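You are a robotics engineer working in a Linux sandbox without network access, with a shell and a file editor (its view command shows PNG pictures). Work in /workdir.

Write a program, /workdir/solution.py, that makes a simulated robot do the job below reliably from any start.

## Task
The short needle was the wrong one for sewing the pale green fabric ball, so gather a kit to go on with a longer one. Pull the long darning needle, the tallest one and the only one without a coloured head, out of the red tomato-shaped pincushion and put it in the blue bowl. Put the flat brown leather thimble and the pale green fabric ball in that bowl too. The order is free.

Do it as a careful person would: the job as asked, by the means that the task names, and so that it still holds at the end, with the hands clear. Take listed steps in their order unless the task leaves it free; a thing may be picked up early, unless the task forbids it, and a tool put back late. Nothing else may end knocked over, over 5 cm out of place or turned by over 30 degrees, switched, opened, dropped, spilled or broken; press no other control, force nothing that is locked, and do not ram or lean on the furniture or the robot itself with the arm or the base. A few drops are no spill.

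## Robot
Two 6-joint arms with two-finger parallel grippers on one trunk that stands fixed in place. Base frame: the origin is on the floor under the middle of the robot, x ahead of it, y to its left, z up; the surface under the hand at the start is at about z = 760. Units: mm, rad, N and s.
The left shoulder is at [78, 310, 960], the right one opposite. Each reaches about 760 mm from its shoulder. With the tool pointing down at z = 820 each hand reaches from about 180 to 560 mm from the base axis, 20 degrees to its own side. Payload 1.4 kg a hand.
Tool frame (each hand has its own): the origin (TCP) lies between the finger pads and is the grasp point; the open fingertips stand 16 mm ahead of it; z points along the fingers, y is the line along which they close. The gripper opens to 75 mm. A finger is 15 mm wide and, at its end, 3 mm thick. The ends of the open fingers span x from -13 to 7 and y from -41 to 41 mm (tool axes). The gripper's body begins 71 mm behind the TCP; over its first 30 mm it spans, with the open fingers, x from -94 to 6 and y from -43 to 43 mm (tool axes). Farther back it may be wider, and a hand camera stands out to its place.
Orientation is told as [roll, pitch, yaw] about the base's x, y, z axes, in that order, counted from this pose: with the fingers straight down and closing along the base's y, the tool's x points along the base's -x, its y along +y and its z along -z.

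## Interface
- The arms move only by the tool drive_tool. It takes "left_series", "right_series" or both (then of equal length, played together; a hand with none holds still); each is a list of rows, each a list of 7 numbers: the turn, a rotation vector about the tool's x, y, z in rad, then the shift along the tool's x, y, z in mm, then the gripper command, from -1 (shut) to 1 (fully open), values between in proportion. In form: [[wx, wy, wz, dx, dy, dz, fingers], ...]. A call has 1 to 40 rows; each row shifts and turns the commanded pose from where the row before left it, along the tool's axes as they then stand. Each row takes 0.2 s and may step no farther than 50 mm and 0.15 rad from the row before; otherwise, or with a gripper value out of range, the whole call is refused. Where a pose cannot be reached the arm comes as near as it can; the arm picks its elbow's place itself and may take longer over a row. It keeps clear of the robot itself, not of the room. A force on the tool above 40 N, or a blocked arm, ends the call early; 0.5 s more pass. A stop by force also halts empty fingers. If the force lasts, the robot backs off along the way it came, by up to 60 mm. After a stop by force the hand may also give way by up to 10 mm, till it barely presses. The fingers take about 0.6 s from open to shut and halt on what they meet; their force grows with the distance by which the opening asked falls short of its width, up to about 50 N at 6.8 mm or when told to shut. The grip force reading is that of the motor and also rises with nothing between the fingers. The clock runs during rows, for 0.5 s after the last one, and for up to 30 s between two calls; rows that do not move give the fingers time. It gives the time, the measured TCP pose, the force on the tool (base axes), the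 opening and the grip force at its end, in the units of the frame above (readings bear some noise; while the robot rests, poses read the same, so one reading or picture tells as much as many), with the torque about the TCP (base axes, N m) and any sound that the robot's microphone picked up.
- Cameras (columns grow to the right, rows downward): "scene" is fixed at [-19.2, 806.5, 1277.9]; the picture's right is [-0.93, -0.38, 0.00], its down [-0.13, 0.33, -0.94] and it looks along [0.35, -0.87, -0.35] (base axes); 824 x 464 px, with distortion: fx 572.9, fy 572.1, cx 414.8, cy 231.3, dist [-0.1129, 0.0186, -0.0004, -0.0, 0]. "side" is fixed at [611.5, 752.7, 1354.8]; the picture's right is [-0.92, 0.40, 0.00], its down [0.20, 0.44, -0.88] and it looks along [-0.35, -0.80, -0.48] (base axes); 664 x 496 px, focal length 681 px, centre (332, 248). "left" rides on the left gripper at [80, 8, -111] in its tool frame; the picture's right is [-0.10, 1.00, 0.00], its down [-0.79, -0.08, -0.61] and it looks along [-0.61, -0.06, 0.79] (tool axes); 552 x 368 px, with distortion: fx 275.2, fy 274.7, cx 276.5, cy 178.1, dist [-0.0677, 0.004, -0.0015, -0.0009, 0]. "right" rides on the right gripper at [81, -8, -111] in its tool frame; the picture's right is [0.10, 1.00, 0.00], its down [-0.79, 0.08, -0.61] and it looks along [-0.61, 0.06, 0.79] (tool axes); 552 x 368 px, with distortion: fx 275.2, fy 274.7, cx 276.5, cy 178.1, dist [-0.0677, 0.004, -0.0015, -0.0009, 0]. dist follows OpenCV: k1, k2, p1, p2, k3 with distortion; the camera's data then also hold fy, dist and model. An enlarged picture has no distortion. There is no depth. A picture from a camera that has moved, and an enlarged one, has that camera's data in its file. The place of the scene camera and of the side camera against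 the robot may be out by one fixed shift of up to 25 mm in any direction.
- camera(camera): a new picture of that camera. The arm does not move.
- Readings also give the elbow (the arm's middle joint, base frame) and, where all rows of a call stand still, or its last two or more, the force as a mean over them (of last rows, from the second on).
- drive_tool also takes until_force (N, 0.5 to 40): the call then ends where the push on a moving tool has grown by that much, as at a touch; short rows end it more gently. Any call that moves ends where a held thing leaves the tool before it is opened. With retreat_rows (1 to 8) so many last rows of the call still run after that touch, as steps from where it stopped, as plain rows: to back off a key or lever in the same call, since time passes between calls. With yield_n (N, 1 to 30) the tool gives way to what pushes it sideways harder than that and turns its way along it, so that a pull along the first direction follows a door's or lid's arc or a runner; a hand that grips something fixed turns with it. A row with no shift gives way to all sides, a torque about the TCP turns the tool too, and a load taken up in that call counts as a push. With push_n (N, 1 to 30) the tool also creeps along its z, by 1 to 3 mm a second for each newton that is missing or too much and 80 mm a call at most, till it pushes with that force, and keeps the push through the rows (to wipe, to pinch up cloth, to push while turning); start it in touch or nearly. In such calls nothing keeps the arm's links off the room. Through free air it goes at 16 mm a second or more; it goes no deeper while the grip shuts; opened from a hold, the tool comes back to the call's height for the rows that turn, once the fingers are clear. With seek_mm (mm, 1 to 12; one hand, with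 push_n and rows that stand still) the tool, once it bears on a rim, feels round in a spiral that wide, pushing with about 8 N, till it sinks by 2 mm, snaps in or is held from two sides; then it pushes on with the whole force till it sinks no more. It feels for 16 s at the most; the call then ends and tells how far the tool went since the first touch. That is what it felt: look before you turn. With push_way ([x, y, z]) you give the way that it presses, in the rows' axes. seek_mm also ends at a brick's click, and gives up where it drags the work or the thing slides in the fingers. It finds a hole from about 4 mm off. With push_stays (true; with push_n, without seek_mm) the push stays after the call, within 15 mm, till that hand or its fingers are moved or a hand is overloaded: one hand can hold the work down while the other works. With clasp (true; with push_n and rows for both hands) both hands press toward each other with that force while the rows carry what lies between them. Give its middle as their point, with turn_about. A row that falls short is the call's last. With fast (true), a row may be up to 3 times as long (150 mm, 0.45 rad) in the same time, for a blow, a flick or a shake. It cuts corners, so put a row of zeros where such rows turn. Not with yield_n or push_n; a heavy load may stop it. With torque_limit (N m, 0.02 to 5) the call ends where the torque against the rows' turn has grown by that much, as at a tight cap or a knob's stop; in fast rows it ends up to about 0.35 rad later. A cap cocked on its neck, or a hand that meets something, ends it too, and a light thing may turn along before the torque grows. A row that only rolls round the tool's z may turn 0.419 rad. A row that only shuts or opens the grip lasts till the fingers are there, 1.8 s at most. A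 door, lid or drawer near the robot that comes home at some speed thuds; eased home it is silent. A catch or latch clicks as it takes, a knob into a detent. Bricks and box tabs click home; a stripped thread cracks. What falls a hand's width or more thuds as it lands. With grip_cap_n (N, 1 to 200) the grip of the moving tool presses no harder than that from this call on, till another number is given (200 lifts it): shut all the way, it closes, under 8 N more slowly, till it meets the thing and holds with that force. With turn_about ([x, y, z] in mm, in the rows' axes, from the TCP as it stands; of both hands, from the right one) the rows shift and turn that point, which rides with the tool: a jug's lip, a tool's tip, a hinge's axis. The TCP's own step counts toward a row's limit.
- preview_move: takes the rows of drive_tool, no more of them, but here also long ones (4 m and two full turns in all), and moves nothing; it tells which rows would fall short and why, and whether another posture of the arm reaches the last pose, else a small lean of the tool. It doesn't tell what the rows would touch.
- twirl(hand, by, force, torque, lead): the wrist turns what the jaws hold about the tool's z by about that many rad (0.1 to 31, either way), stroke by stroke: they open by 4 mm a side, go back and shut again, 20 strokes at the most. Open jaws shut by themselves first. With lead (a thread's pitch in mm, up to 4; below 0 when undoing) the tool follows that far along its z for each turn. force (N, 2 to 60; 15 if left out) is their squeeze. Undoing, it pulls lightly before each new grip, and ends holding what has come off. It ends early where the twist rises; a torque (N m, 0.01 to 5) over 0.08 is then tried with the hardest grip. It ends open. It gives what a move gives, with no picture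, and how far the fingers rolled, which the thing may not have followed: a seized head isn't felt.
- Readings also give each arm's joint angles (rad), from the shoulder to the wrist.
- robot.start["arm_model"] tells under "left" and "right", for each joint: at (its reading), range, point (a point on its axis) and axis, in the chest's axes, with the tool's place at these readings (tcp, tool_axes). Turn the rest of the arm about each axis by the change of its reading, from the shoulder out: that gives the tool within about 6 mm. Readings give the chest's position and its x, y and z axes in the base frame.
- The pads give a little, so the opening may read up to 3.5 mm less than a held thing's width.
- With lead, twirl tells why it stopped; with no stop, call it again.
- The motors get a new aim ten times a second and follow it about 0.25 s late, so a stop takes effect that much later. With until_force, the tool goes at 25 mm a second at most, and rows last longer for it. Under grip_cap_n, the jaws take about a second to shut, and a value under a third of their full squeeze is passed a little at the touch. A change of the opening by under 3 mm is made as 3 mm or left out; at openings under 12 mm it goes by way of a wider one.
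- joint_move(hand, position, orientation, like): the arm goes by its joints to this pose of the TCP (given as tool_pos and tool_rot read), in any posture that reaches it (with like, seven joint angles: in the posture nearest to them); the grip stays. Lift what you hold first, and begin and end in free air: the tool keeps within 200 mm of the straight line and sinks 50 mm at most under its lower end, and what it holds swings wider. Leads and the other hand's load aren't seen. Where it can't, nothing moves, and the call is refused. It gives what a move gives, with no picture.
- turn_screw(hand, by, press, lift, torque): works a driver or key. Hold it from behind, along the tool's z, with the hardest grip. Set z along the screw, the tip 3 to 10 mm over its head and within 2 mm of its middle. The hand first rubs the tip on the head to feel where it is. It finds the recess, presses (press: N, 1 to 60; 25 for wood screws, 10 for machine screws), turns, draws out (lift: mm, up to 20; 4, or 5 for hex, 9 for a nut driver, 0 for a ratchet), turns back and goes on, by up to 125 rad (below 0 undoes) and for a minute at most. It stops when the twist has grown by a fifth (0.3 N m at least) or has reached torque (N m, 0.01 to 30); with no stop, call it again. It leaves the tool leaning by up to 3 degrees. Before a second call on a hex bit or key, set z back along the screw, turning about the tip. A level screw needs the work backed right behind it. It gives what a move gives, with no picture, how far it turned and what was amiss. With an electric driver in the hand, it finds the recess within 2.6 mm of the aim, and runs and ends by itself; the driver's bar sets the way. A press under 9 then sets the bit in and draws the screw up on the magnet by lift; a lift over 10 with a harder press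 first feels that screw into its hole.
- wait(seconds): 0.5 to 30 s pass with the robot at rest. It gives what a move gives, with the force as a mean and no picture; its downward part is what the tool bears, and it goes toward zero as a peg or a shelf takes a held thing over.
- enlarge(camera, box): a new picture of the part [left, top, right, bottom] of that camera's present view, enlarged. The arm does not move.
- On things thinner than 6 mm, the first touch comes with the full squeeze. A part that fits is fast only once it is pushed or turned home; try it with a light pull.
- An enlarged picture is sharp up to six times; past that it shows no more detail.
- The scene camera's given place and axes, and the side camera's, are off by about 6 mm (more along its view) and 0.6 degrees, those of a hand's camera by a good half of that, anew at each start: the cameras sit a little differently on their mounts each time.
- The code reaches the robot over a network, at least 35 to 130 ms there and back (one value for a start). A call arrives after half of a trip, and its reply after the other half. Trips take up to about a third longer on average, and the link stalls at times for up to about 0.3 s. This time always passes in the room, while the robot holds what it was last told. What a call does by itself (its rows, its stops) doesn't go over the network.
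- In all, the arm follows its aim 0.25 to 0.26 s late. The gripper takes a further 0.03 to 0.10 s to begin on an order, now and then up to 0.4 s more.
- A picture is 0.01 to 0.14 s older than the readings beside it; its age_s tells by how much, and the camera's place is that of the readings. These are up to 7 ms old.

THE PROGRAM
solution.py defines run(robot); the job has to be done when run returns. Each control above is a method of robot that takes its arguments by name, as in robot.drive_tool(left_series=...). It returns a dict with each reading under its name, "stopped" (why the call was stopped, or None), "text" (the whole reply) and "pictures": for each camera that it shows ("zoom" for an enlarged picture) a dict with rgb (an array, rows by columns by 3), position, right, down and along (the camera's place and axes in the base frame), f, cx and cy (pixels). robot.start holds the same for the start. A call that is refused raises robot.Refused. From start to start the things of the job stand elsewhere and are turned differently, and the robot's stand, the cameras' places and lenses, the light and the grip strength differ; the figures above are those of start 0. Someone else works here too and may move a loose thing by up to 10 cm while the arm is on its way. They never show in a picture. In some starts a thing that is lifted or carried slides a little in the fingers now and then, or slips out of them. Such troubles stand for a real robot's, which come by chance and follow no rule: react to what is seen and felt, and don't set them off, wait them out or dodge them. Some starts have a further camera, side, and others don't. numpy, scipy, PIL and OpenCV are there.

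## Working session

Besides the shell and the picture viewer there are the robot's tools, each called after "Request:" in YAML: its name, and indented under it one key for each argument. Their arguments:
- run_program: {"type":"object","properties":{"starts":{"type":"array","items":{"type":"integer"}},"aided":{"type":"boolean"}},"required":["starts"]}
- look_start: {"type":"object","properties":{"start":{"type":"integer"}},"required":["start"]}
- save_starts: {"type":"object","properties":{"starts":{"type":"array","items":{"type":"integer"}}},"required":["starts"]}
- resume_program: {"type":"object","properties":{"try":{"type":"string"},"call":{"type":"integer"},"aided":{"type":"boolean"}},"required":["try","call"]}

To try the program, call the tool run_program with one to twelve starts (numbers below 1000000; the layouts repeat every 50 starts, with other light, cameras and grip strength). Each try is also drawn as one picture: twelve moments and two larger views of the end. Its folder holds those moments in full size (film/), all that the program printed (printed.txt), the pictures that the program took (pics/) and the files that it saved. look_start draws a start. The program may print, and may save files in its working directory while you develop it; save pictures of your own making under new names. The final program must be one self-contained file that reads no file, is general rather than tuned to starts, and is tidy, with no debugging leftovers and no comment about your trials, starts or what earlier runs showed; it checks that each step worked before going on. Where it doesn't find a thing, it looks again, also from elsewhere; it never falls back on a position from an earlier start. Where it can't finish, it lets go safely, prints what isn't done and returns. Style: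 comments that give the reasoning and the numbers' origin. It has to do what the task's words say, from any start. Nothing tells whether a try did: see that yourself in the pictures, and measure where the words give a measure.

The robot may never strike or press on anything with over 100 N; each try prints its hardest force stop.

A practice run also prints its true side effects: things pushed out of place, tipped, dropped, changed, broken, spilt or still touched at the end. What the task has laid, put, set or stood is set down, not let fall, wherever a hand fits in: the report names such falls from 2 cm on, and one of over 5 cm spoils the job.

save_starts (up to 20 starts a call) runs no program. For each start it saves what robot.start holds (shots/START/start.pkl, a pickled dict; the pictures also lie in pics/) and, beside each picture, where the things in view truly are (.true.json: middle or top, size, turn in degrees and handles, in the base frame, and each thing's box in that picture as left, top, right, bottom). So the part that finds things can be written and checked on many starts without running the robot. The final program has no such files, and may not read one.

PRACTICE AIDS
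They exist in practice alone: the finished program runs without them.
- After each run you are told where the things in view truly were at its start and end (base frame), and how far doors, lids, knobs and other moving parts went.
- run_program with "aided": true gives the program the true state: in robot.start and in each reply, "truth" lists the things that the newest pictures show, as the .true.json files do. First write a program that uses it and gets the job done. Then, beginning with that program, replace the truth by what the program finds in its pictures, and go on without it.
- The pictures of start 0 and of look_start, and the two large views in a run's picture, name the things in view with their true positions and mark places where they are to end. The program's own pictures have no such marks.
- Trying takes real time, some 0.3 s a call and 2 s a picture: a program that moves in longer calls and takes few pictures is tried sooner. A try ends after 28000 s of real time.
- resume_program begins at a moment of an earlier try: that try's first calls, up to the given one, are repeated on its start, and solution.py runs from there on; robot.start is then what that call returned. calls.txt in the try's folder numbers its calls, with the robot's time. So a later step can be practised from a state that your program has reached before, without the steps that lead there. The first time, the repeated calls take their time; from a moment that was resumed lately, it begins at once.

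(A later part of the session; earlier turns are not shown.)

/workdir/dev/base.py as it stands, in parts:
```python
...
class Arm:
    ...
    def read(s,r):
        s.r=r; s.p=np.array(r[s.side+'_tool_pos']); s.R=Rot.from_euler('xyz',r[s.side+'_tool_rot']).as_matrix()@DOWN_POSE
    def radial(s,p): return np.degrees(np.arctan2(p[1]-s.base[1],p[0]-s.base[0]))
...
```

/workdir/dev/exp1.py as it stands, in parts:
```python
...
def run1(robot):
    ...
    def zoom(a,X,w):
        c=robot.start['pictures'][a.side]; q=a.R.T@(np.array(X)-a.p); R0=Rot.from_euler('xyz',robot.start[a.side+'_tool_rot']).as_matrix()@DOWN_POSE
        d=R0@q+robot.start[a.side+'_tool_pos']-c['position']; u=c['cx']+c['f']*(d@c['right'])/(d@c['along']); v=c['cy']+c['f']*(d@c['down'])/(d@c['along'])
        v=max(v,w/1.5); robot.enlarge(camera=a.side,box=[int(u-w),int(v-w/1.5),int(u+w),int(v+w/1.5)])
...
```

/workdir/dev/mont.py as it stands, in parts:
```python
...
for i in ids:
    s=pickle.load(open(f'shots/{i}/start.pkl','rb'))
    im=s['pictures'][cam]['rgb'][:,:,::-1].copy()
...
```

Request:
run_program:
  starts: [1,4,5,9,12,18,21,24]
  aided: true

```text
start 1: the program ran to its end; ended at 23 s after 25 calls; force stops 0; side effects: none; picture: runs/006_start1/film.png
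truly, at the start (base frame, mm): scrap bowl middle [432.0, 76.0, 782.0], turned -63.0 degrees; leather thimble middle [422.0, -135.0, 766.0], turned 132.0 degrees; fabric ball middle [430.0, -80.0, 775.0], turned -90.0 degrees
truly, at the end (base frame, mm): long darning needle middle [583.0, 219.0, 811.0], turned -124.0 degrees; scrap bowl middle [432.0, 76.0, 782.0], turned -63.0 degrees; leather thimble middle [422.0, -135.0, 766.0], turned 132.0 degrees; fabric ball middle [430.0, -80.0, 775.0], turned -90.0 degrees; glass-headed pin middle [564.0, 219.0, 804.0], turned -73.0 degrees; glass-headed pin middle [548.0, 208.0, 802.0], turned -21.0 degrees; glass-headed pin middle [593.0, 202.0, 802.0], turned -176.0 degrees; glass-headed pin middle [552.0, 190.0, 804.0], turned 30.0 degrees; glass-headed pin middle [584.0, 185.0, 804.0], turned 133.0 degrees; glass-headed pin middle [566.0, 177.0, 802.0], turned 81.0 degrees; pincushion middle [570.0, 200.0, 782.0], turned 90.0 degrees; frosted craft mat middle [785.0, 150.0, 765.0], turned -90.0 degrees; stray fabric scrap middle [734.0, 41.0, 766.0], its own corners [[728.0, 55.0, 766.0], [727.0, 33.0, 766.0], [739.0, 32.0, 766.0], [740.0, 43.0, 766.0]], 100% lying open; stray fabric scrap middle [810.0, 126.0, 766.0], its own corners [[799.0, 131.0, 766.0], [796.0, 125.0, 766.0], [828.0, 120.0, 766.0], [817.0, 129.0, 766.0]], 100% lying open; pot of finished beads middle [680.0, 515.0, 790.0], turned 10.0 degrees; thread spool middle [857.0, 169.0, 791.0], turned 134.0 degrees
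truly, parts that move: sewing box lid turns from 0 (shut) to 93 (open) degrees: -0 at the start, -0 to -0 on the way, -0 at the end
left 1.1 [270. 420. 990.] lag [0.5 1.3 0. ] [4.2, 3.1, 2.1] None 75.0 0.0 {}
right 2.9 [ 370. -190.  990.] lag [-1.   0.9 -0.8] [4.0, 2.8, 2.7] None 75.0 0.0 {}
right 4.8 [370. -30. 990.] lag [-1.  -1.   1.4] [-6.1, -6.2, -4.4] None 75.0 0.0 {}
right 6.6 [418.  62. 892.] lag [ 1.  -2.8  5.2] [-0.2, -1.2, -0.6] None 75.0 0.0 {}
right 8.7 [ 404. -143.  866.] lag [ 0.3  0.8 -2.9] [5.7, 2.7, -0.4] None 75.0 0.0 {}
right 9.8 [ 417. -137.  811.] lag [2.9 1.6 6.4] [-0.2, 0.0, 2.8] None 75.0 0.1 {}
right 11.1 [426. -83. 825.] lag [ 0.9 -1.3  3.2] [-4.7, -2.8, 0.3] None 75.0 0.0 {}
right 14.4 [ 270. -380.  990.] lag [ 0.2  2.4 -3. ] [0.3, 0.1, -2.0] None 75.0 0.0 {}
left 16.9 [370. 200. 990.] lag [-3.7  0.4  0.2] [-4.6, 2.2, -4.1] None 75.0 0.0 {}
left 18.6 [406.  91. 912.] lag [-2.9  3.2  0.9] [-5.5, 3.7, -0.3] None 75.0 0.2 {}
left 20.6 [551. 153. 882.] lag [-2.2 -0.5  2.3] [-8.9, 3.2, -0.8] None 75.0 0.1 {}
left 21.7 [560. 202. 882.] lag [0.9 0.7 2.1] [-0.4, 0.2, 1.1] None 75.0 0.0 {}
left 22.9 [570. 251. 882.] lag [-1.2  0.7  3. ] [-1.6, -0.5, -0.4] None 75.0 0.2 {}

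start 4: the program ran to its end; ended at 22 s after 25 calls; force stops 0; side effects: none; picture: runs/006_start4/film.png
truly, at the start (base frame, mm): scrap bowl middle [488.0, -6.0, 782.0], turned 92.0 degrees; leather thimble middle [551.0, -184.0, 766.0], turned -97.0 degrees; fabric ball middle [430.0, -130.0, 775.0], turned -90.0 degrees; finished fabric bead middle [655.0, 479.0, 777.0], turned -90.0 degrees
truly, at the end (base frame, mm): long darning needle middle [583.0, 169.0, 811.0], turned -124.0 degrees; scrap bowl middle [488.0, -6.0, 782.0], turned 92.0 degrees; leather thimble middle [551.0, -184.0, 766.0], turned -97.0 degrees; fabric ball middle [430.0, -130.0, 775.0], turned -90.0 degrees; glass-headed pin middle [564.0, 169.0, 804.0], turned -73.0 degrees; glass-headed pin middle [548.0, 158.0, 802.0], turned -21.0 degrees; glass-headed pin middle [593.0, 152.0, 802.0], turned -176.0 degrees; glass-headed pin middle [552.0, 140.0, 804.0], turned 30.0 degrees; glass-headed pin middle [584.0, 135.0, 804.0], turned 133.0 degrees; glass-headed pin middle [566.0, 127.0, 802.0], turned 81.0 degrees; pincushion middle [570.0, 150.0, 782.0], turned 90.0 degrees; frosted craft mat middle [785.0, 100.0, 765.0], turned -90.0 degrees; stray fabric scrap middle [734.0, -9.0, 766.0], its own corners [[728.0, 5.0, 766.0], [727.0, -17.0, 766.0], [739.0, -18.0, 766.0], [740.0, -7.0, 766.0]], 100% lying open; stray fabric scrap middle [810.0, 76.0, 766.0], its own corners [[799.0, 81.0, 766.0], [796.0, 75.0, 766.0], [828.0, 70.0, 766.0], [817.0, 79.0, 766.0]], 100% lying open; pot of finished beads middle [680.0, 465.0, 790.0], turned 10.0 degrees; finished fabric bead middle [655.0, 479.0, 777.0], turned -90.0 degrees
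truly, parts that move: sewing box lid turns from 0 (shut) to 93 (open) degrees: -0 at the start, -0 to -0 on the way, -0 at the end; bail of the small aluminium pot turns from 0 (shut) to 165 (open) degrees: -0 at the start, -0 to -0 on the way, -0 at the end; bottom drawer of the notions chest slides from 0 (shut) to 140 (open) mm: 0 at the start, 0 to 0 on the way, 0 at the end
left 0.9 [270. 420. 990.] lag [-0.9  1.4 -0.1] [1.9, 2.5, 2.2] None 75.0 0.1 {}
right 2.5 [ 370. -190.  990.] lag [ 2.2  1.3 -0.6] [4.7, 3.8, 2.4] None 75.0 0.1 {}
right 4.3 [370. -30. 990.] lag [-0.6 -1.8 -1.7] [-3.1, -4.9, -2.4] None 75.0 0.0 {}
right 5.9 [472. -17. 892.] lag [-0.9  2.4  4.7] [-9.3, -5.9, -2.3] None 75.0 0.0 {}
right 7.9 [ 532. -189.  866.] lag [-0.1  1.5  3. ] [-7.0, -1.5, -1.2] None 75.0 0.1 {}
right 8.9 [ 546. -185.  811.] lag [1.4 1.5 5.9] [-2.2, -0.8, 1.2] None 75.0 0.0 {}
right 10.5 [ 425. -132.  825.] lag [ 1.5 -3.2 -4.6] [6.4, 2.4, -0.6] None 75.0 0.2 {}
right 13.5 [ 270. -380.  990.] lag [-2.   1.4 -3.6] [-0.6, 2.1, -2.5] None 75.0 0.2 {}
left 15.8 [370. 200. 990.] lag [-2.9  1.6  0.5] [-3.3, 2.9, -2.4] None 75.0 0.0 {}
left 18.1 [464.  11. 912.] lag [-0.3  3.8  3. ] [-8.5, 6.1, -2.2] None 75.0 0.0 {}
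left 19.8 [546. 105. 882.] lag [-2.6  1.2  2.1] [-8.2, 2.1, -1.9] None 75.0 0.0 {}
left 20.7 [560. 153. 882.] lag [-1.8  1.6 -3.7] [-0.6, -0.4, 0.7] None 75.0 0.0 {}
left 21.7 [575. 201. 882.] lag [-2.4  1.2 -2.5] [-6.3, 1.5, -1.3] None 75.0 0.1 {}

start 5: the program ran to its end; ended at 23 s after 25 calls; force stops 0; side effects: none; picture: runs/006_start5/film.png
truly, at the start (base frame, mm): scrap bowl middle [439.0, 84.0, 782.0], turned -121.0 degrees; leather thimble middle [568.0, -128.0, 766.0], turned -1.0 degrees; fabric ball middle [430.0, -130.0, 775.0], turned -90.0 degrees
truly, at the end (base frame, mm): long darning needle middle [583.0, 169.0, 811.0], turned -124.0 degrees; scrap bowl middle [439.0, 84.0, 782.0], turned -121.0 degrees; leather thimble middle [568.0, -128.0, 766.0], turned -1.0 degrees; fabric ball middle [430.0, -130.0, 775.0], turned -90.0 degrees; glass-headed pin middle [564.0, 169.0, 804.0], turned -73.0 degrees; glass-headed pin middle [548.0, 158.0, 802.0], turned -21.0 degrees; glass-headed pin middle [593.0, 152.0, 802.0], turned -176.0 degrees; glass-headed pin middle [552.0, 140.0, 804.0], turned 30.0 degrees; glass-headed pin middle [584.0, 135.0, 804.0], turned 133.0 degrees; glass-headed pin middle [566.0, 127.0, 802.0], turned 81.0 degrees; pincushion middle [570.0, 150.0, 782.0], turned 90.0 degrees; frosted craft mat middle [785.0, 100.0, 765.0], turned -90.0 degrees; stray fabric scrap middle [734.0, -9.0, 766.0], its own corners [[728.0, 5.0, 766.0], [727.0, -17.0, 766.0], [739.0, -18.0, 766.0], [740.0, -7.0, 766.0]], 100% lying open; stray fabric scrap middle [810.0, 76.0, 766.0], its own corners [[799.0, 81.0, 766.0], [796.0, 75.0, 766.0], [828.0, 70.0, 766.0], [817.0, 79.0, 766.0]], 100% lying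 open; pot of finished beads middle [680.0, 465.0, 790.0], turned 10.0 degrees; thread spool middle [857.0, 119.0, 791.0], turned 134.0 degrees
truly, parts that move: sewing box lid turns from 0 (shut) to 93 (open) degrees: -0 at the start, -0 to -0 on the way, -0 at the end
left 1.0 [270. 420. 990.] lag [0.3 2.4 0.7] [2.3, 2.7, 0.3] None 75.2 0.1 {}
right 2.6 [ 370. -190.  990.] lag [-0.6  2.6 -0.9] [4.4, 3.6, 2.1] None 75.2 0.0 {}
right 4.6 [370. -30. 990.] lag [-0.7 -0.6  1.9] [-4.3, -4.7, -3.0] None 75.2 0.0 {}
right 6.5 [425.  70. 892.] lag [-0.9 -3.1  4. ] [-6.5, -7.3, -1.9] None 75.2 0.1 {}
right 9.1 [ 549. -134.  866.] lag [-1.4 -0.1  2.9] [-12.5, -3.7, -1.4] None 75.2 0.0 {}
right 10.2 [ 563. -130.  811.] lag [-1.6 -0.8  4.1] [0.1, 0.4, 0.2] None 75.2 0.0 {}
right 11.9 [ 425. -132.  825.] lag [ 1.4 -1.  -5.8] [5.5, 2.3, -0.9] None 75.2 0.0 {}
right 15.1 [ 270. -380.  990.] lag [ 0.5  3.3 -4.5] [-0.6, 2.3, -2.2] None 75.2 0.0 {}
left 17.5 [370. 200. 990.] lag [-3.9  2.5 -1.1] [-1.9, 2.2, -0.4] None 75.2 0.1 {}
left 19.2 [413.  99. 912.] lag [-1.9  4.4  0.8] [-1.7, 2.3, 0.2] None 75.2 0.1 {}
left 20.9 [546. 105. 882.] lag [-0.6 -2.6  5. ] [-10.3, 3.7, -0.8] None 75.2 0.0 {}
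left 22.1 [560. 153. 882.] lag [ 2.5 -0.9  4.9] [-2.4, 0.4, 0.8] None 75.2 0.0 {}
left 23.2 [575. 201. 882.] lag [0.6 0.3 3.5] [-8.1, 1.4, -1.5] None 75.2 0.1 {}

start 9: the program ran to its end; ended at 23 s after 25 calls; force stops 0; side effects: none; picture: runs/006_start9/film.png
truly, at the start (base frame, mm): scrap bowl middle [367.0, 63.0, 782.0], turned 70.0 degrees; leather thimble middle [445.0, -80.0, 766.0], turned 73.0 degrees; fabric ball middle [380.0, -80.0, 775.0], turned -90.0 degrees; pincushion middle [520.0, 200.0, 782.0], turned 90.0 degrees
truly, at the end (base frame, mm): long darning needle middle [533.0, 219.0, 811.0], turned -124.0 degrees; scrap bowl middle [367.0, 63.0, 782.0], turned 70.0 degrees; leather thimble middle [445.0, -80.0, 766.0], turned 73.0 degrees; fabric ball middle [380.0, -80.0, 775.0], turned -90.0 degrees; glass-headed pin middle [514.0, 219.0, 804.0], turned -73.0 degrees; glass-headed pin middle [498.0, 209.0, 802.0], turned -21.0 degrees; glass-headed pin middle [543.0, 202.0, 802.0], turned -176.0 degrees; glass-headed pin middle [502.0, 190.0, 804.0], turned 30.0 degrees; glass-headed pin middle [534.0, 185.0, 804.0], turned 133.0 degrees; glass-headed pin middle [516.0, 177.0, 802.0], turned 81.0 degrees; pincushion middle [520.0, 200.0, 782.0], turned 90.0 degrees; frosted craft mat middle [735.0, 150.0, 765.0], turned -90.0 degrees; stray fabric scrap middle [684.0, 41.0, 766.0], its own corners [[678.0, 55.0, 766.0], [677.0, 33.0, 766.0], [689.0, 32.0, 766.0], [690.0, 43.0, 766.0]], 100% lying open; stray fabric scrap middle [760.0, 126.0, 766.0], its own corners [[749.0, 131.0, 766.0], [746.0, 125.0, 766.0], [778.0, 120.0, 766.0], [767.0, 130.0, 766.0]], 100% lying open; pot of finished beads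 middle [630.0, 515.0, 790.0], turned 10.0 degrees; thread spool middle [807.0, 169.0, 791.0], turned 134.0 degrees
truly, parts that move: sewing box lid turns from 0 (shut) to 93 (open) degrees: -0 at the start, -0 to -0 on the way, -0 at the end; top drawer of the notions chest slides from 0 (shut) to 140 (open) mm: 0 at the start, 0 to 0 on the way, 0 at the end; second drawer of the notions chest slides from 0 (shut) to 140 (open) mm: 0 at the start, 0 to 0 on the way, 0 at the end; lid of the recipe box turns from 0 (shut) to 110 (open) degrees: -0 at the start, -0 to -0 on the way, -0 at the end
left 2.2 [270. 420. 990.] lag [-1.5 -0.7  0.3] [0.8, 0.4, 1.1] None 75.0 0.1 {}
right 3.8 [ 370. -190.  990.] lag [-0.3 -1.  -0.7] [1.9, 2.0, 2.2] None 75.0 0.1 {}
right 5.7 [370. -30. 990.] lag [-0.2 -1.2  2.1] [-5.8, -4.4, -3.1] None 75.0 0.0 {}
right 7.3 [354.  48. 892.] lag [-0.6 -1.2  4.3] [-7.2, -8.3, -0.7] None 75.0 0.0 {}
right 9.1 [428. -90. 866.] lag [-0.9  0.9 -3.6] [4.4, 3.5, -0.5] None 75.0 0.1 {}
right 10.4 [441. -82. 811.] lag [1.4 2.9 7.2] [0.8, 1.0, 2.2] None 75.0 0.0 {}
right 11.7 [376. -83. 825.] lag [ 1.8  0.7 -3. ] [5.1, 2.7, -0.2] None 75.0 0.0 {}
right 14.7 [ 270. -380.  990.] lag [-1.6  1.9 -2. ] [-2.1, 1.4, -3.3] None 75.0 0.1 {}
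left 17.1 [370. 200. 990.] lag [-4.7 -0.1 -2.3] [-3.6, 2.5, -3.0] None 75.0 0.1 {}
left 18.7 [343.  81. 912.] lag [1.1 0.9 4.9] [0.3, 1.3, 2.2] None 75.0 0.0 {}
left 20.6 [500. 153. 882.] lag [-1.3 -2.5  1.2] [-7.0, 2.9, -0.6] None 75.0 0.1 {}
left 21.6 [510. 202. 882.] lag [ 2.5 -1.   1.1] [4.0, -0.8, 0.0] None 75.0 0.0 {}
left 22.7 [521. 251. 882.] lag [-0.4 -0.6  0.6] [-2.3, -0.6, 0.0] None 75.0 0.0 {}

start 12: the program ran to its end; ended at 24 s after 25 calls; force stops 0; side effects: none; picture: runs/006_start12/film.png
truly, at the start (base frame, mm): scrap bowl middle [529.0, 4.0, 782.0], turned -171.0 degrees; leather thimble middle [509.0, -293.0, 766.0], turned -79.0 degrees; fabric ball middle [430.0, -130.0, 775.0], turned -90.0 degrees
truly, at the end (base frame, mm): long darning needle middle [583.0, 169.0, 811.0], turned -124.0 degrees; scrap bowl middle [529.0, 4.0, 782.0], turned -171.0 degrees; leather thimble middle [509.0, -293.0, 766.0], turned -79.0 degrees; fabric ball middle [430.0, -130.0, 775.0], turned -90.0 degrees; glass-headed pin middle [564.0, 169.0, 804.0], turned -73.0 degrees; glass-headed pin middle [548.0, 159.0, 802.0], turned -21.0 degrees; glass-headed pin middle [593.0, 152.0, 802.0], turned -176.0 degrees; glass-headed pin middle [552.0, 140.0, 804.0], turned 30.0 degrees; glass-headed pin middle [584.0, 135.0, 804.0], turned 133.0 degrees; glass-headed pin middle [566.0, 127.0, 802.0], turned 81.0 degrees; pincushion middle [570.0, 150.0, 782.0], turned 90.0 degrees; frosted craft mat middle [785.0, 100.0, 765.0], turned -90.0 degrees; stray fabric scrap middle [734.0, -9.0, 766.0], its own corners [[728.0, 5.0, 766.0], [727.0, -17.0, 766.0], [739.0, -18.0, 766.0], [740.0, -7.0, 766.0]], 100% lying open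; stray fabric scrap middle [810.0, 76.0, 766.0], its own corners [[799.0, 81.0, 766.0], [796.0, 75.0, 766.0], [828.0, 70.0, 766.0], [817.0, 80.0, 766.0]], 100% lying open; pot of finished beads middle [680.0, 465.0, 790.0], turned 10.0 degrees; thread spool middle [857.0, 119.0, 791.0], turned 134.0 degrees
truly, parts that move: sewing box lid turns from 0 (shut) to 93 (open) degrees: -0 at the start, -0 to -0 on the way, -0 at the end; second drawer of the notions chest slides from 0 (shut) to 140 (open) mm: 0 at the start, 0 to 0 on the way, 0 at the end; third drawer of the notions chest slides from 0 (shut) to 140 (open) mm: 0 at the start, 0 to 0 on the way, 0 at the end; top drawer of the notions chest slides from 0 (shut) to 140 (open) mm: 0 at the start, 0 to 0 on the way, 0 at the end; lid of the recipe box turns from 0 (shut) to 110 (open) degrees: -0 at the start, -0 to -0 on the way, -0 at the end; bottom drawer of the notions chest slides from 0 (shut) to 140 (open) mm: 0 at the start, 0 to 0 on the way, 0 at the end
left 0.8 [270. 420. 990.] lag [0.8 2.9 0.8] [2.9, 2.2, 1.1] None 75.0 0.0 {}
right 2.5 [ 370. -190.  990.] lag [-1.   1.5 -1.3] [5.7, 2.1, 2.8] None 75.0 0.1 {}
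right 4.5 [370. -30. 990.] lag [-1.3 -0.2  1.7] [-4.0, -4.5, -2.4] None 75.0 0.1 {}
right 6.4 [512.  -7. 892.] lag [-0.5  1.9  3.6] [-8.2, -5.3, -1.5] None 75.0 0.1 {}
right 9.1 [ 489. -293.  866.] lag [-0.5  0.  -2.9] [-4.4, -0.2, -0.8] None 75.0 0.0 {}
right 10.2 [ 504. -293.  811.] lag [ 1.6 -0.5  5.4] [-0.8, 0.6, 2.4] None 75.0 0.1 {}
right 12.2 [ 425. -132.  825.] lag [-3.3 -1.8 -7. ] [-3.6, -1.6, -1.2] None 75.0 0.0 {}
right 15.2 [ 270. -380.  990.] lag [ 0.4  1.7 -3.6] [-0.5, 0.5, -3.6] None 75.0 0.1 {}
left 17.6 [370. 200. 990.] lag [-2.6  3.  -0.9] [-3.5, 3.1, -2.7] None 75.0 0.1 {}
left 20.0 [504.  20. 912.] lag [1.8 1.7 5.5] [-9.9, 6.9, -2.5] None 75.0 0.1 {}
left 21.5 [546. 105. 882.] lag [-3.2 -2.3 -5.9] [9.3, -4.3, 0.1] None 75.0 0.1 {}
left 22.6 [560. 153. 882.] lag [-1.6  0.6 -6. ] [9.4, -3.3, -0.2] None 75.0 0.0 {}
left 23.7 [575. 201. 882.] lag [ 1.1 -2.1  1.7] [-7.8, 1.0, -1.0] None 75.0 0.0 {}

start 18: the program ran to its end; ended at 24 s after 25 calls; force stops 0; side effects: none; picture: runs/006_start18/film.png
truly, at the start (base frame, mm): long darning needle middle [483.0, 219.0, 811.0], turned -124.0 degrees; scrap bowl middle [327.0, 133.0, 782.0], turned -2.0 degrees; leather thimble middle [430.0, -155.0, 766.0], turned -93.0 degrees; fabric ball middle [330.0, -80.0, 775.0], turned -90.0 degrees; glass-headed pin middle [448.0, 209.0, 802.0], turned -21.0 degrees; glass-headed pin middle [452.0, 190.0, 804.0], turned 30.0 degrees; glass-headed pin middle [466.0, 177.0, 802.0], turned 81.0 degrees; glass-headed pin middle [484.0, 185.0, 804.0], turned 133.0 degrees; glass-headed pin middle [493.0, 202.0, 802.0], turned -176.0 degrees; pincushion middle [470.0, 200.0, 782.0], turned 90.0 degrees; stray fabric scrap middle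 [634.0, 41.0, 766.0], its own corners [[628.0, 55.0, 766.0], [627.0, 33.0, 766.0], [639.0, 32.0, 766.0], [640.0, 43.0, 766.0]], 100% lying open; frosted craft mat middle [685.0, 150.0, 765.0], turned -90.0 degrees; pot of finished beads middle [580.0, 515.0, 790.0], turned 10.0 degrees; finished fabric bead middle [555.0, 529.0, 777.0], turned -90.0 degrees; finished fabric bead middle [580.0, 515.0, 777.0], turned -90.0 degrees; finished fabric bead middle [605.0, 501.0, 777.0], turned -90.0 degrees
truly, at the end (base frame, mm): long darning needle middle [483.0, 219.0, 811.0], turned -124.0 degrees; scrap bowl middle [327.0, 133.0, 782.0], turned -2.0 degrees; leather thimble middle [430.0, -155.0, 766.0], turned -93.0 degrees; fabric ball middle [330.0, -80.0, 775.0], turned -90.0 degrees; glass-headed pin middle [464.0, 219.0, 804.0], turned -73.0 degrees; glass-headed pin middle [448.0, 209.0, 802.0], turned -21.0 degrees; glass-headed pin middle [493.0, 202.0, 802.0], turned -176.0 degrees; glass-headed pin middle [452.0, 190.0, 804.0], turned 30.0 degrees; glass-headed pin middle [484.0, 185.0, 804.0], turned 133.0 degrees; glass-headed pin middle [466.0, 177.0, 802.0], turned 81.0 degrees; pincushion middle [470.0, 200.0, 782.0], turned 90.0 degrees; frosted craft mat middle [685.0, 150.0, 765.0], turned -90.0 degrees; stray fabric scrap middle [634.0, 41.0, 766.0], its own corners [[628.0, 55.0, 766.0], [627.0, 33.0, 766.0], [639.0, 32.0, 766.0], [640.0, 43.0, 766.0]], 100% lying open; stray fabric scrap middle [710.0, 126.0, 766.0], its own corners [[699.0, 131.0, 766.0], [696.0, 125.0, 766.0], [728.0, 120.0, 766.0], [717.0, 129.0, 766.0]], 100% lying open; pot of finished beads middle [580.0, 515.0, 790.0], turned 10.0 degrees; thread spool middle [757.0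, 169.0, 791.0], turned 134.0 degrees
truly, parts that move: bail of the pot of finished beads turns from 0 (shut) to 165 (open) degrees: -0 at the start, -0 to -0 on the way, -0 at the end; sewing box lid turns from 0 (shut) to 93 (open) degrees: -0 at the start, -0 to -0 on the way, -0 at the end; top drawer of the notions chest slides from 0 (shut) to 140 (open) mm: 0 at the start, 0 to 0 on the way, 0 at the end
left 2.2 [270. 420. 990.] lag [ 0.5  0.2 -1.1] [4.3, 1.1, 2.3] None 75.0 0.0 {}
right 4.0 [ 370. -190.  990.] lag [-0.5  0.3 -1. ] [3.5, 2.2, 1.9] None 75.0 0.1 {}
right 6.1 [370. -30. 990.] lag [-2.2  0.4  1.2] [2.7, 2.6, 1.9] None 75.0 0.0 {}
right 8.1 [317. 116. 892.] lag [3.  0.8 4.7] [-6.4, -10.1, -2.5] None 75.0 0.0 {}
right 10.8 [ 411. -162.  866.] lag [-1.7  1.1 -2.4] [3.4, 2.1, -0.1] None 75.0 0.1 {}
right 11.9 [ 425. -157.  811.] lag [0.4 2.8 4.8] [0.8, -0.4, 2.9] None 75.0 0.1 {}
right 13.5 [326. -83. 825.] lag [ 0.7  0.6 -4.1] [3.3, 2.8, -1.9] None 75.0 0.0 {}
right 16.7 [ 270. -380.  990.] lag [ 0.3  1.2 -1.7] [-5.6, 2.1, -2.6] None 75.0 0.0 {}
left 19.1 [370. 200. 990.] lag [-3.2 -0.1 -1.6] [-3.1, 1.2, -2.3] None 75.0 0.1 {}
left 20.5 [302. 149. 912.] lag [2.2 1.3 2.8] [3.9, -1.6, 2.1] None 75.0 0.1 {}
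left 22.2 [448. 154. 882.] lag [-1.2  0.2 -1. ] [-5.4, 2.2, -0.5] None 75.0 0.1 {}
left 23.2 [460. 202. 882.] lag [ 0.9  0.8 -2.8] [3.0, -1.6, 1.2] None 75.0 0.0 {}
left 24.3 [472. 251. 882.] lag [-3.4  2.5 -4.3] [-2.1, 0.4, -1.1] None 75.0 0.1 {}

start 21: the program ran to its end; ended at 24 s after 25 calls; force stops 0; side effects: none; picture: runs/006_start21/film.png
truly, at the start (base frame, mm): long darning needle middle [533.0, 119.0, 811.0], turned -124.0 degrees; scrap bowl middle [359.0, -30.0, 782.0], turned 22.0 degrees; leather thimble middle [450.0, -314.0, 766.0], turned 60.0 degrees; fabric ball middle [380.0, -180.0, 775.0], turned -90.0 degrees; finished fabric bead middle [605.0, 429.0, 777.0], turned -90.0 degrees; pot of finished beads middle [630.0, 415.0, 790.0], turned 10.0 degrees; finished fabric bead middle [630.0, 415.0, 777.0], turned -90.0 degrees; finished fabric bead middle [630.0, 443.0, 777.0], turned -90.0 degrees; finished fabric bead middle [630.0, 386.0, 777.0], turned -90.0 degrees; sewing box lid middle [691.0, -331.0, 813.0], turned to -0.0 degrees (shut 0.0, open 93.0); finished fabric bead middle [655.0, 429.0, 777.0], turned -90.0 degrees; finished fabric bead middle [655.0, 400.0, 777.0], turned -90.0 degrees; bail of the pot of finished beads middle [680.0, 424.0, 822.0], turned to -0.0 degrees (shut 0.0, open 165.0); pincushion middle [520.0, 100.0, 782.0], turned 90.0 degrees; sewing box middle [692.0, -331.0, 785.0], turned -91.0 degrees; stray fabric scrap middle [684.0, -59.0, 766.0], its own corners [[678.0, -45.0, 766.0], [677.0, -67.0, 766.0], [689.0, -68.0, 766.0], [690.0, -57.0, 766.0]], 100% lying open
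truly, at the end (base frame, mm): long darning needle middle [533.0, 119.0, 811.0], turned -124.0 degrees; scrap bowl middle [359.0, -30.0, 782.0], turned 22.0 degrees; leather thimble middle [450.0, -314.0, 766.0], turned 60.0 degrees; fabric ball middle [380.0, -180.0, 775.0], turned -90.0 degrees; glass-headed pin middle [514.0, 119.0, 804.0], turned -73.0 degrees; glass-headed pin middle [498.0, 109.0, 802.0], turned -21.0 degrees; glass-headed pin middle [543.0, 102.0, 802.0], turned -176.0 degrees; glass-headed pin middle [502.0, 90.0, 804.0], turned 30.0 degrees; glass-headed pin middle [534.0, 85.0, 804.0], turned 133.0 degrees; glass-headed pin middle [516.0, 77.0, 802.0], turned 81.0 degrees; pincushion middle [520.0, 100.0, 782.0], turned 90.0 degrees; frosted craft mat middle [735.0, 50.0, 765.0], turned -90.0 degrees; stray fabric scrap middle [684.0, -59.0, 766.0], its own corners [[678.0, -45.0, 766.0], [677.0, -67.0, 766.0], [689.0, -68.0, 766.0], [690.0, -57.0, 766.0]], 100% lying open; stray fabric scrap middle [760.0, 26.0, 766.0], its own corners [[749.0, 31.0, 766.0], [746.0, 25.0, 766.0], [778.0, 20.0, 766.0], [767.0, 29.0, 766.0]], 100% lying open; pot of finished beads middle [630.0, 415.0, 790.0], turned 10.0 degrees; finished fabric bead middle [630.0, 415.0, 777.0], turned -90.0 degrees
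truly, parts that move: sewing box lid turns from 0 (shut) to 93 (open) degrees: -0 at the start, -0 to -0 on the way, -0 at the end; bail of the pot of finished beads turns from 0 (shut) to 165 (open) degrees: -0 at the start, -0 to -0 on the way, -0 at the end; second drawer of the notions chest slides from 0 (shut) to 140 (open) mm: 0 at the start, 0 to 0 on the way, 0 at the end; third drawer of the notions chest slides from 0 (shut) to 140 (open) mm: 0 at the start, 0 to 0 on the way, 0 at the end; top drawer of the notions chest slides from 0 (shut) to 140 (open) mm: 0 at the start, 0 to 0 on the way, 0 at the end; bottom drawer of the notions chest slides from 0 (shut) to 140 (open) mm: 0 at the start, 0 to 0 on the way, 0 at the end; lid of the recipe box turns from 0 (shut) to 110 (open) degrees: -0 at the start, -0 to -0 on the way, -0 at the end; bail of the small aluminium pot turns from 0 (shut) to 165 (open) degrees: -0 at the start, -0 to -0 on the way, -0 at the end
left 0.8 [270. 420. 990.] lag [1.5 1.4 0. ] [4.9, 1.0, 1.7] None 75.1 0.2 {}
right 2.5 [ 370. -190.  990.] lag [ 0.8 -0.7 -1.2] [1.5, -0.7, -0.2] None 75.1 0.2 {}
right 4.4 [370. -30. 990.] lag [ 1.7 -0.3  0.6] [-4.9, -4.9, -3.3] None 75.1 0.0 {}
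right 6.0 [344. -43. 892.] lag [2.9 0.8 5. ] [-4.1, -4.2, -1.2] None 75.1 0.0 {}
right 8.8 [ 430. -313.  866.] lag [-3.3 -0.3  1.4] [-5.6, 0.1, 0.0] None 75.1 0.0 {}
right 10.0 [ 445. -314.  811.] lag [ 2.5 -0.4  5.1] [-1.1, 0.1, 1.3] None 75.1 0.1 {}
right 11.8 [ 375. -182.  825.] lag [ 0.8 -0.3 -3.8] [0.0, 0.8, -0.4] None 75.1 0.0 {}
right 14.6 [ 270. -380.  990.] lag [ 0.2  1.5 -5.7] [-1.3, 1.4, -3.7] None 75.1 0.0 {}
left 17.0 [370. 200. 990.] lag [-3.6  0.4 -1.7] [-5.1, 2.6, -2.9] None 75.1 0.0 {}
left 19.4 [339.  -8. 912.] lag [-2.1  4.6  1.5] [-4.6, 6.5, -2.2] None 75.1 0.2 {}
left 21.4 [491.  58. 882.] lag [-3. -0.  2.] [-6.9, 4.1, -1.1] None 75.1 0.0 {}
left 22.5 [511. 104. 882.] lag [ 0.7 -0.4  0.8] [1.0, -1.7, 0.5] None 75.1 0.1 {}
left 23.7 [531. 150. 882.] lag [-1.3  0.4  0.7] [-2.9, 0.4, -0.5] None 75.1 0.1 {}

start 24: the program ran to its end; ended at 23 s after 25 calls; force stops 0; side effects: none; picture: runs/006_start24/film.png
truly, at the start (base frame, mm): long darning needle middle [483.0, 119.0, 811.0], turned -124.0 degrees; scrap bowl middle [439.0, -66.0, 782.0], turned 172.0 degrees; leather thimble middle [337.0, -289.0, 766.0], turned -66.0 degrees; fabric ball middle [330.0, -180.0, 775.0], turned -90.0 degrees; pot of finished beads middle [580.0, 415.0, 790.0], turned 10.0 degrees; finished fabric bead middle [580.0, 415.0, 777.0], turned -90.0 degrees; finished fabric bead middle [580.0, 386.0, 777.0], turned -90.0 degrees; finished fabric bead middle [580.0, 443.0, 777.0], turned -90.0 degrees; bail of the pot of finished beads middle [630.0, 424.0, 822.0], turned to -0.0 degrees (shut 0.0, open 165.0); finished fabric bead middle [605.0, 401.0, 777.0], turned -90.0 degrees; finished fabric bead middle [605.0, 429.0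, 777.0], turned -90.0 degrees; sewing box lid middle [641.0, -331.0, 813.0], turned to -0.0 degrees (shut 0.0, open 93.0); sewing box middle [642.0, -331.0, 785.0], turned -91.0 degrees; pincushion middle [470.0, 100.0, 782.0], turned 90.0 degrees; stray fabric scrap middle [634.0, -59.0, 766.0], its own corners [[628.0, -45.0, 766.0], [627.0, -67.0, 766.0], [639.0, -68.0, 766.0], [640.0, -57.0, 766.0]], 100% lying open; fabric scrap middle [680.0, -126.0, 766.0], its own corners [[677.0, -121.0, 766.0], [675.0, -131.0, 766.0], [682.0, -134.0, 766.0], [685.0, -120.0, 767.0]], 100% lying open
truly, at the end (base frame, mm): long darning needle middle [483.0, 119.0, 811.0], turned -124.0 degrees; scrap bowl middle [439.0, -66.0, 782.0], turned 172.0 degrees; leather thimble middle [337.0, -289.0, 766.0], turned -66.0 degrees; fabric ball middle [330.0, -180.0, 775.0], turned -90.0 degrees; glass-headed pin middle [464.0, 119.0, 804.0], turned -73.0 degrees; glass-headed pin middle [493.0, 102.0, 802.0], turned -176.0 degrees; glass-headed pin middle [448.0, 109.0, 802.0], turned -21.0 degrees; glass-headed pin middle [484.0, 85.0, 804.0], turned 133.0 degrees; glass-headed pin middle [452.0, 90.0, 804.0], turned 30.0 degrees; glass-headed pin middle [466.0, 77.0, 802.0], turned 81.0 degrees; pincushion middle [470.0, 100.0, 782.0], turned 90.0 degrees; frosted craft mat middle [685.0, 50.0, 765.0], turned -90.0 degrees; stray fabric scrap middle [634.0, -59.0, 766.0], its own corners [[628.0, -45.0, 766.0], [627.0, -67.0, 766.0], [639.0, -68.0, 766.0], [640.0, -57.0, 766.0]], 100% lying open; stray fabric scrap middle [710.0, 26.0, 766.0], its own corners [[699.0, 31.0, 766.0], [696.0, 25.0, 766.0], [728.0, 20.0, 766.0], [717.0, 29.0, 766.0]], 100% lying open; pot of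 finished beads middle [580.0, 415.0, 790.0], turned 10.0 degrees; thread spool middle [757.0, 69.0, 791.0], turned 134.0 degrees
truly, parts that move: bail of the pot of finished beads turns from 0 (shut) to 165 (open) degrees: -0 at the start, -0 to -0 on the way, -0 at the end; sewing box lid turns from 0 (shut) to 93 (open) degrees: -0 at the start, -0 to -0 on the way, -0 at the end; top drawer of the notions chest slides from 0 (shut) to 140 (open) mm: 0 at the start, 0 to 0 on the way, 0 at the end
left 1.0 [270. 420. 990.] lag [ 1.6  0.3 -0.3] [4.1, 0.6, 2.9] None 75.1 0.1 {}
right 2.6 [ 370. -190.  990.] lag [ 0.8 -0.3 -0.8] [4.7, 1.0, 3.1] None 75.1 0.0 {}
right 4.5 [370. -30. 990.] lag [ 0.2 -1.8  0.5] [-2.5, -3.0, -1.9] None 75.1 0.2 {}
right 6.2 [422. -77. 892.] lag [-4.2 -0.7  1.4] [-7.1, -3.6, -0.9] None 75.1 0.1 {}
right 8.5 [ 317. -290.  866.] lag [0.7 1.  0.9] [2.1, 2.1, -0.2] None 75.1 0.1 {}
right 9.8 [ 332. -289.  811.] lag [1.1 1.2 4.4] [1.6, 0.3, 0.7] None 75.1 0.1 {}
right 11.4 [ 325. -182.  825.] lag [-0.6  0.   1.1] [-6.4, -2.2, -0.2] None 75.1 0.1 {}
right 13.9 [ 270. -380.  990.] lag [-0.2  1.7  0.7] [-4.8, 1.7, -2.7] None 75.1 0.2 {}
left 16.3 [370. 200. 990.] lag [-2.1  0.7  0.3] [2.6, -0.2, 1.5] None 75.1 0.0 {}
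left 18.8 [417. -45. 912.] lag [0.6 1.1 4.1] [-7.7, 7.2, -2.7] None 75.1 0.0 {}
left 20.3 [439.  59. 882.] lag [-0.5 -1.2 -3.9] [6.4, -4.2, 0.0] None 75.1 0.1 {}
left 21.4 [461. 104. 882.] lag [-1.5  0.5 -3.6] [3.8, -2.9, -0.1] None 75.1 0.1 {}
left 22.5 [483. 149. 882.] lag [-3.   1.9 -3.1] [2.6, -0.4, -0.7] None 75.1 0.1 {}
```

```bash
cd /workdir; cat > dev/logs.py <<'E'
import pickle, cv2, numpy as np
def load(run):
    log=pickle.load(open(f'/workdir/runs/{run}/log.pkl','rb'))
    for n,kw,r in log:
        for p in r.get('pictures',{}).values(): p['rgb']=cv2.imdecode(p['rgb'],-1)
    return log
def tile(ims,cols,sc=1,out='/workdir/dev/m.png'):
    ims=[cv2.resize(i,None,fx=sc,fy=sc,interpolation=cv2.INTER_AREA) if sc!=1 else i for i in ims]
    ims=[np.dstack([i]*3) if i.ndim==2 else i for i in ims]
    H=max(i.shape[0] for i in ims);W=max(i.shape[1] for i in ims)
    ims=[cv2.copyMakeBorder(np.ascontiguousarray(i),0,H-i.shape[0],0,W-i.shape[1],0) for i in ims]
    while len(ims)%cols: ims.append(np.zeros_like(ims[0]))
    cv2.imwrite(out,np.vstack([np.hstack(ims[r:r+cols]) for r in range(0,len(ims),cols)])[:,:,::-1])
E
python3 - <<'E'
import sys; sys.path.insert(0,'dev')
from logs import *
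ims=[]
for s in (4,12,18,24):
    l=load(f'006_start{s}'); P=[list(r['pictures'].values())[0]['rgb'] for n,k,r in l[1:] if r['pictures']]
    ims+=[P[i] for i in (0,2,4,6,8)]
tile(ims,5,0.6)
E
```

```text
(no output)
```

View /workdir/dev/m.png

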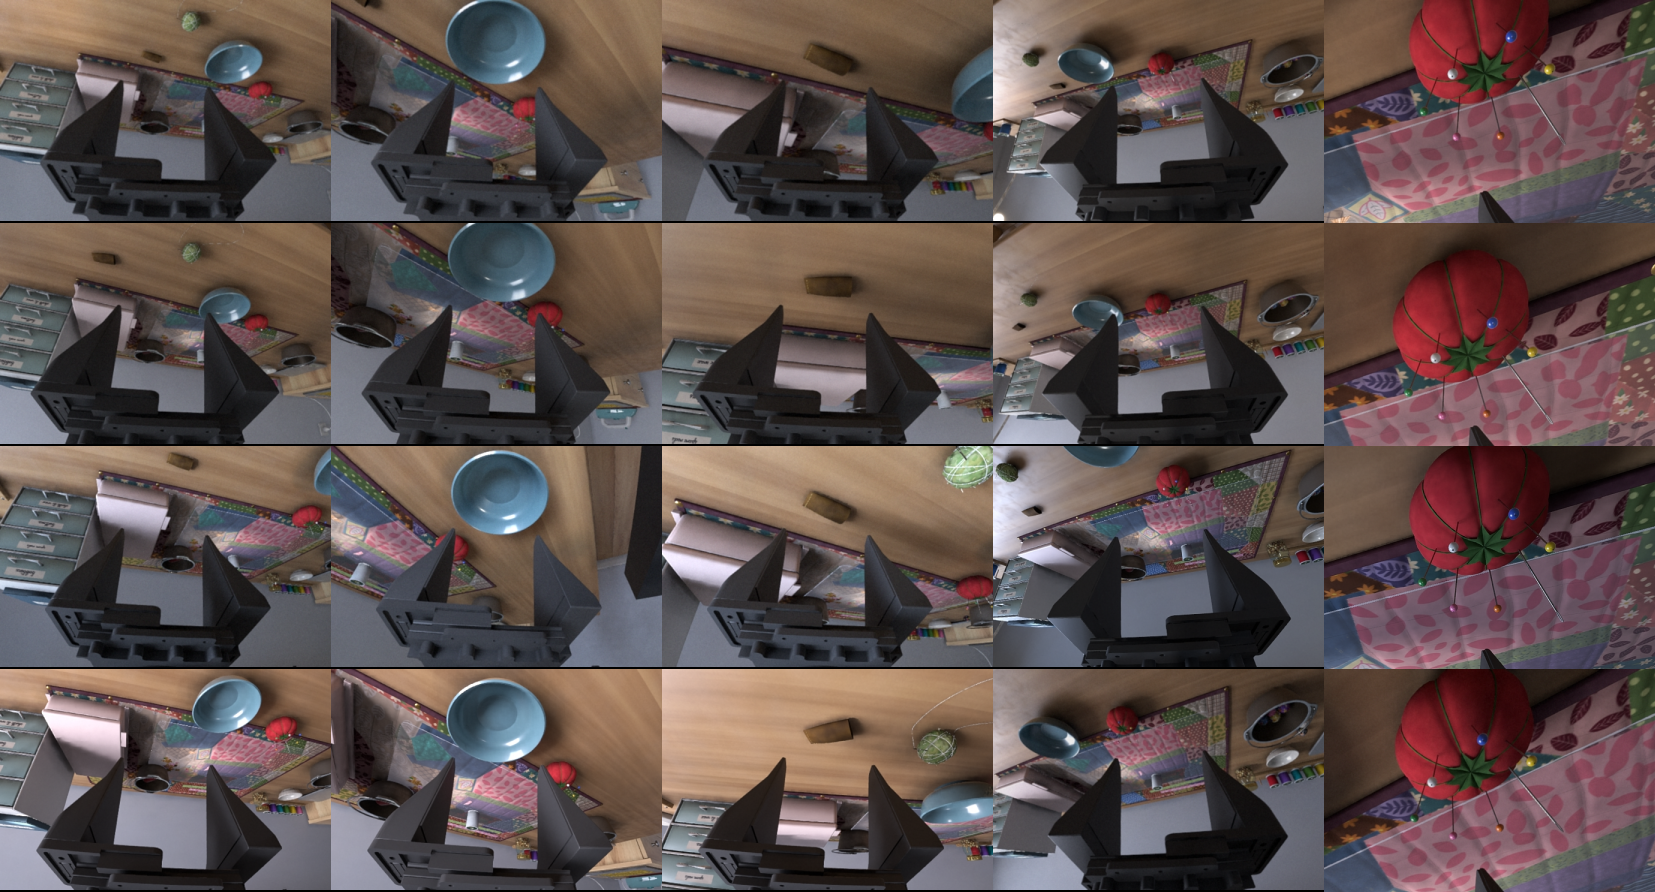

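```bash
cd /workdir; cat > dev/tips.py <<'E'
import sys; sys.path.insert(0,'dev')
from logs import *
from scipy.spatial.transform import Rotation as Rot
from scipy.ndimage import map_coordinates
from scipy.optimize import least_squares
np.set_printoptions(suppress=True,precision=2,linewidth=200)
D=np.diag([-1.,1,-1])
def setup(r,side):
    c=r['pictures'][side];R=Rot.from_euler('xyz',r[side+'_tool_rot']).as_matrix()@D
    return c,R.T@(c['position']-r[side+'_tool_pos']),R.T@np.array([c['right'],c['down'],c['along']]).T
def proj(c,p,A,X):
    return cv2.projectPoints((np.array(X,float)-p)@A,np.zeros(3),np.zeros(3),np.array([[c['f'],0,c['cx']],[0,c['fy'],c['cy']],[0,0,1]]),c['dist'])[0][:,0]
def outline(s,h=37.5): return np.array([[-5.5-.85*24,s*h,-8],[-5.5,s*h,16],[5.5,s*h,16],[5.5,s*(h+3),16],[5.5,s*(h+6.5),-8]])
ims=[];res={'left':[],'right':[]}
for i in range(30):
  r=pickle.load(open(f'shots/{i}/start.pkl','rb'))
  for side in res:
    c,p,A=setup(r,side); g=np.log(c['rgb'].max(2)+10.)
    sh=[];sc=[]
    for s in(-1,1):
        o=proj(c,p,A,outline(s)); pts=[];nr=[]
        for a,b in zip(o,o[1:]):
            n=max(2,int(np.linalg.norm(b-a))); t=(b-a)/np.linalg.norm(b-a); pts+=list(np.linspace(a,b,n)); nr+=[s*np.array([t[1],-t[0]])]*n
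        pts=np.array(pts);nr=np.array(nr); S=np.mgrid[-16:16:.5,-16:16:.5].reshape(2,-1).T
        f=lambda k: map_coordinates(g,(pts[None]+S[:,None]+k*nr)[...,::-1].transpose(2,0,1),order=1)
        score=np.clip(f(1.2)-f(-1.2),-.2,.6).mean(1); k=score.argmax(); sh.append(S[k]);sc.append(score[k])
        if i<5 and side=='left':
            u0=(o[2]+S[k]-[25,12]).astype(int); im=cv2.resize(c['rgb'][u0[1]:u0[1]+55,u0[0]:u0[0]+50],None,fx=3,fy=3,interpolation=cv2.INTER_CUBIC)
            cv2.polylines(im,[((o+S[k]-u0+.5)*3-.5).round().astype(np.int32)],False,(0,255,0),1); ims.append(im)
    T=np.array([outline(s)[2] for s in(-1,1)]); o=least_squares(lambda d:(proj(c,p+d,A,T)-proj(c,p,A,T)-sh).ravel(),np.zeros(3))
    res[side].append([*o.x,abs(o.fun).max(),*sc])
for s in res:
    a=np.array(res[s]);print(s,'mean',a.mean(0),'sd',a.std(0),'min',a.min(0),'max',a.max(0))
print(p,A)
tile(ims,10)
# colours
for name in('fabric ball','leather thimble','pincushion','scrap bowl','wood'):
  out=[]
  for s in (1,4,5,9,12,18,21,24):
    l=load(f'006_start{s}')
    for n,k,r in l[1:]:
      for cam,c in r['pictures'].items():
        if cam=='zoom': continue
        for t in r['truth']:
          if t['name']==name.replace('wood','leather thimble'):
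            u=proj(c,c['position'],np.array([c['right'],c['down'],c['along']]).T,[t['centre']])[0]
            if 20<u[0]<530 and 15<u[1]<125: out.append((s,cam,c['rgb'],u))
  crops=[]
  if name in('fabric ball','leather thimble'):
    for s,cam,im,u in out:
        crops.append(cv2.getRectSubPix(im,(80,70),tuple(map(float,u))))
    tile(crops[:40],20,out=f'dev/c_{name[:4]}.png')
tile([cv2.imread(f'dev/{n}.png')[:,:,::-1] for n in('m','c_fabr','c_leat')],1)
E
python3 dev/tips.py
```

```text
left mean [-1.56 -0.26  2.62  0.33  0.59  0.57] sd [2.7  1.64 2.47 0.25 0.01 0.02] min [-6.81 -3.73 -2.49  0.    0.55  0.52] max [4.45 2.73 6.89 1.09 0.6  0.6 ]
right mean [-0.19 -0.22  3.33  0.45  0.57  0.53] sd [2.71 2.18 3.27 0.28 0.02 0.06] min [-5.59 -4.01 -4.12  0.03  0.5   0.37] max [5.55 4.53 9.31 1.12 0.6  0.6 ]
[  80.09   -7.53 -112.32] [[ 0.1  -0.79 -0.61]
 [ 1.    0.08  0.06]
 [ 0.   -0.61  0.79]]
```

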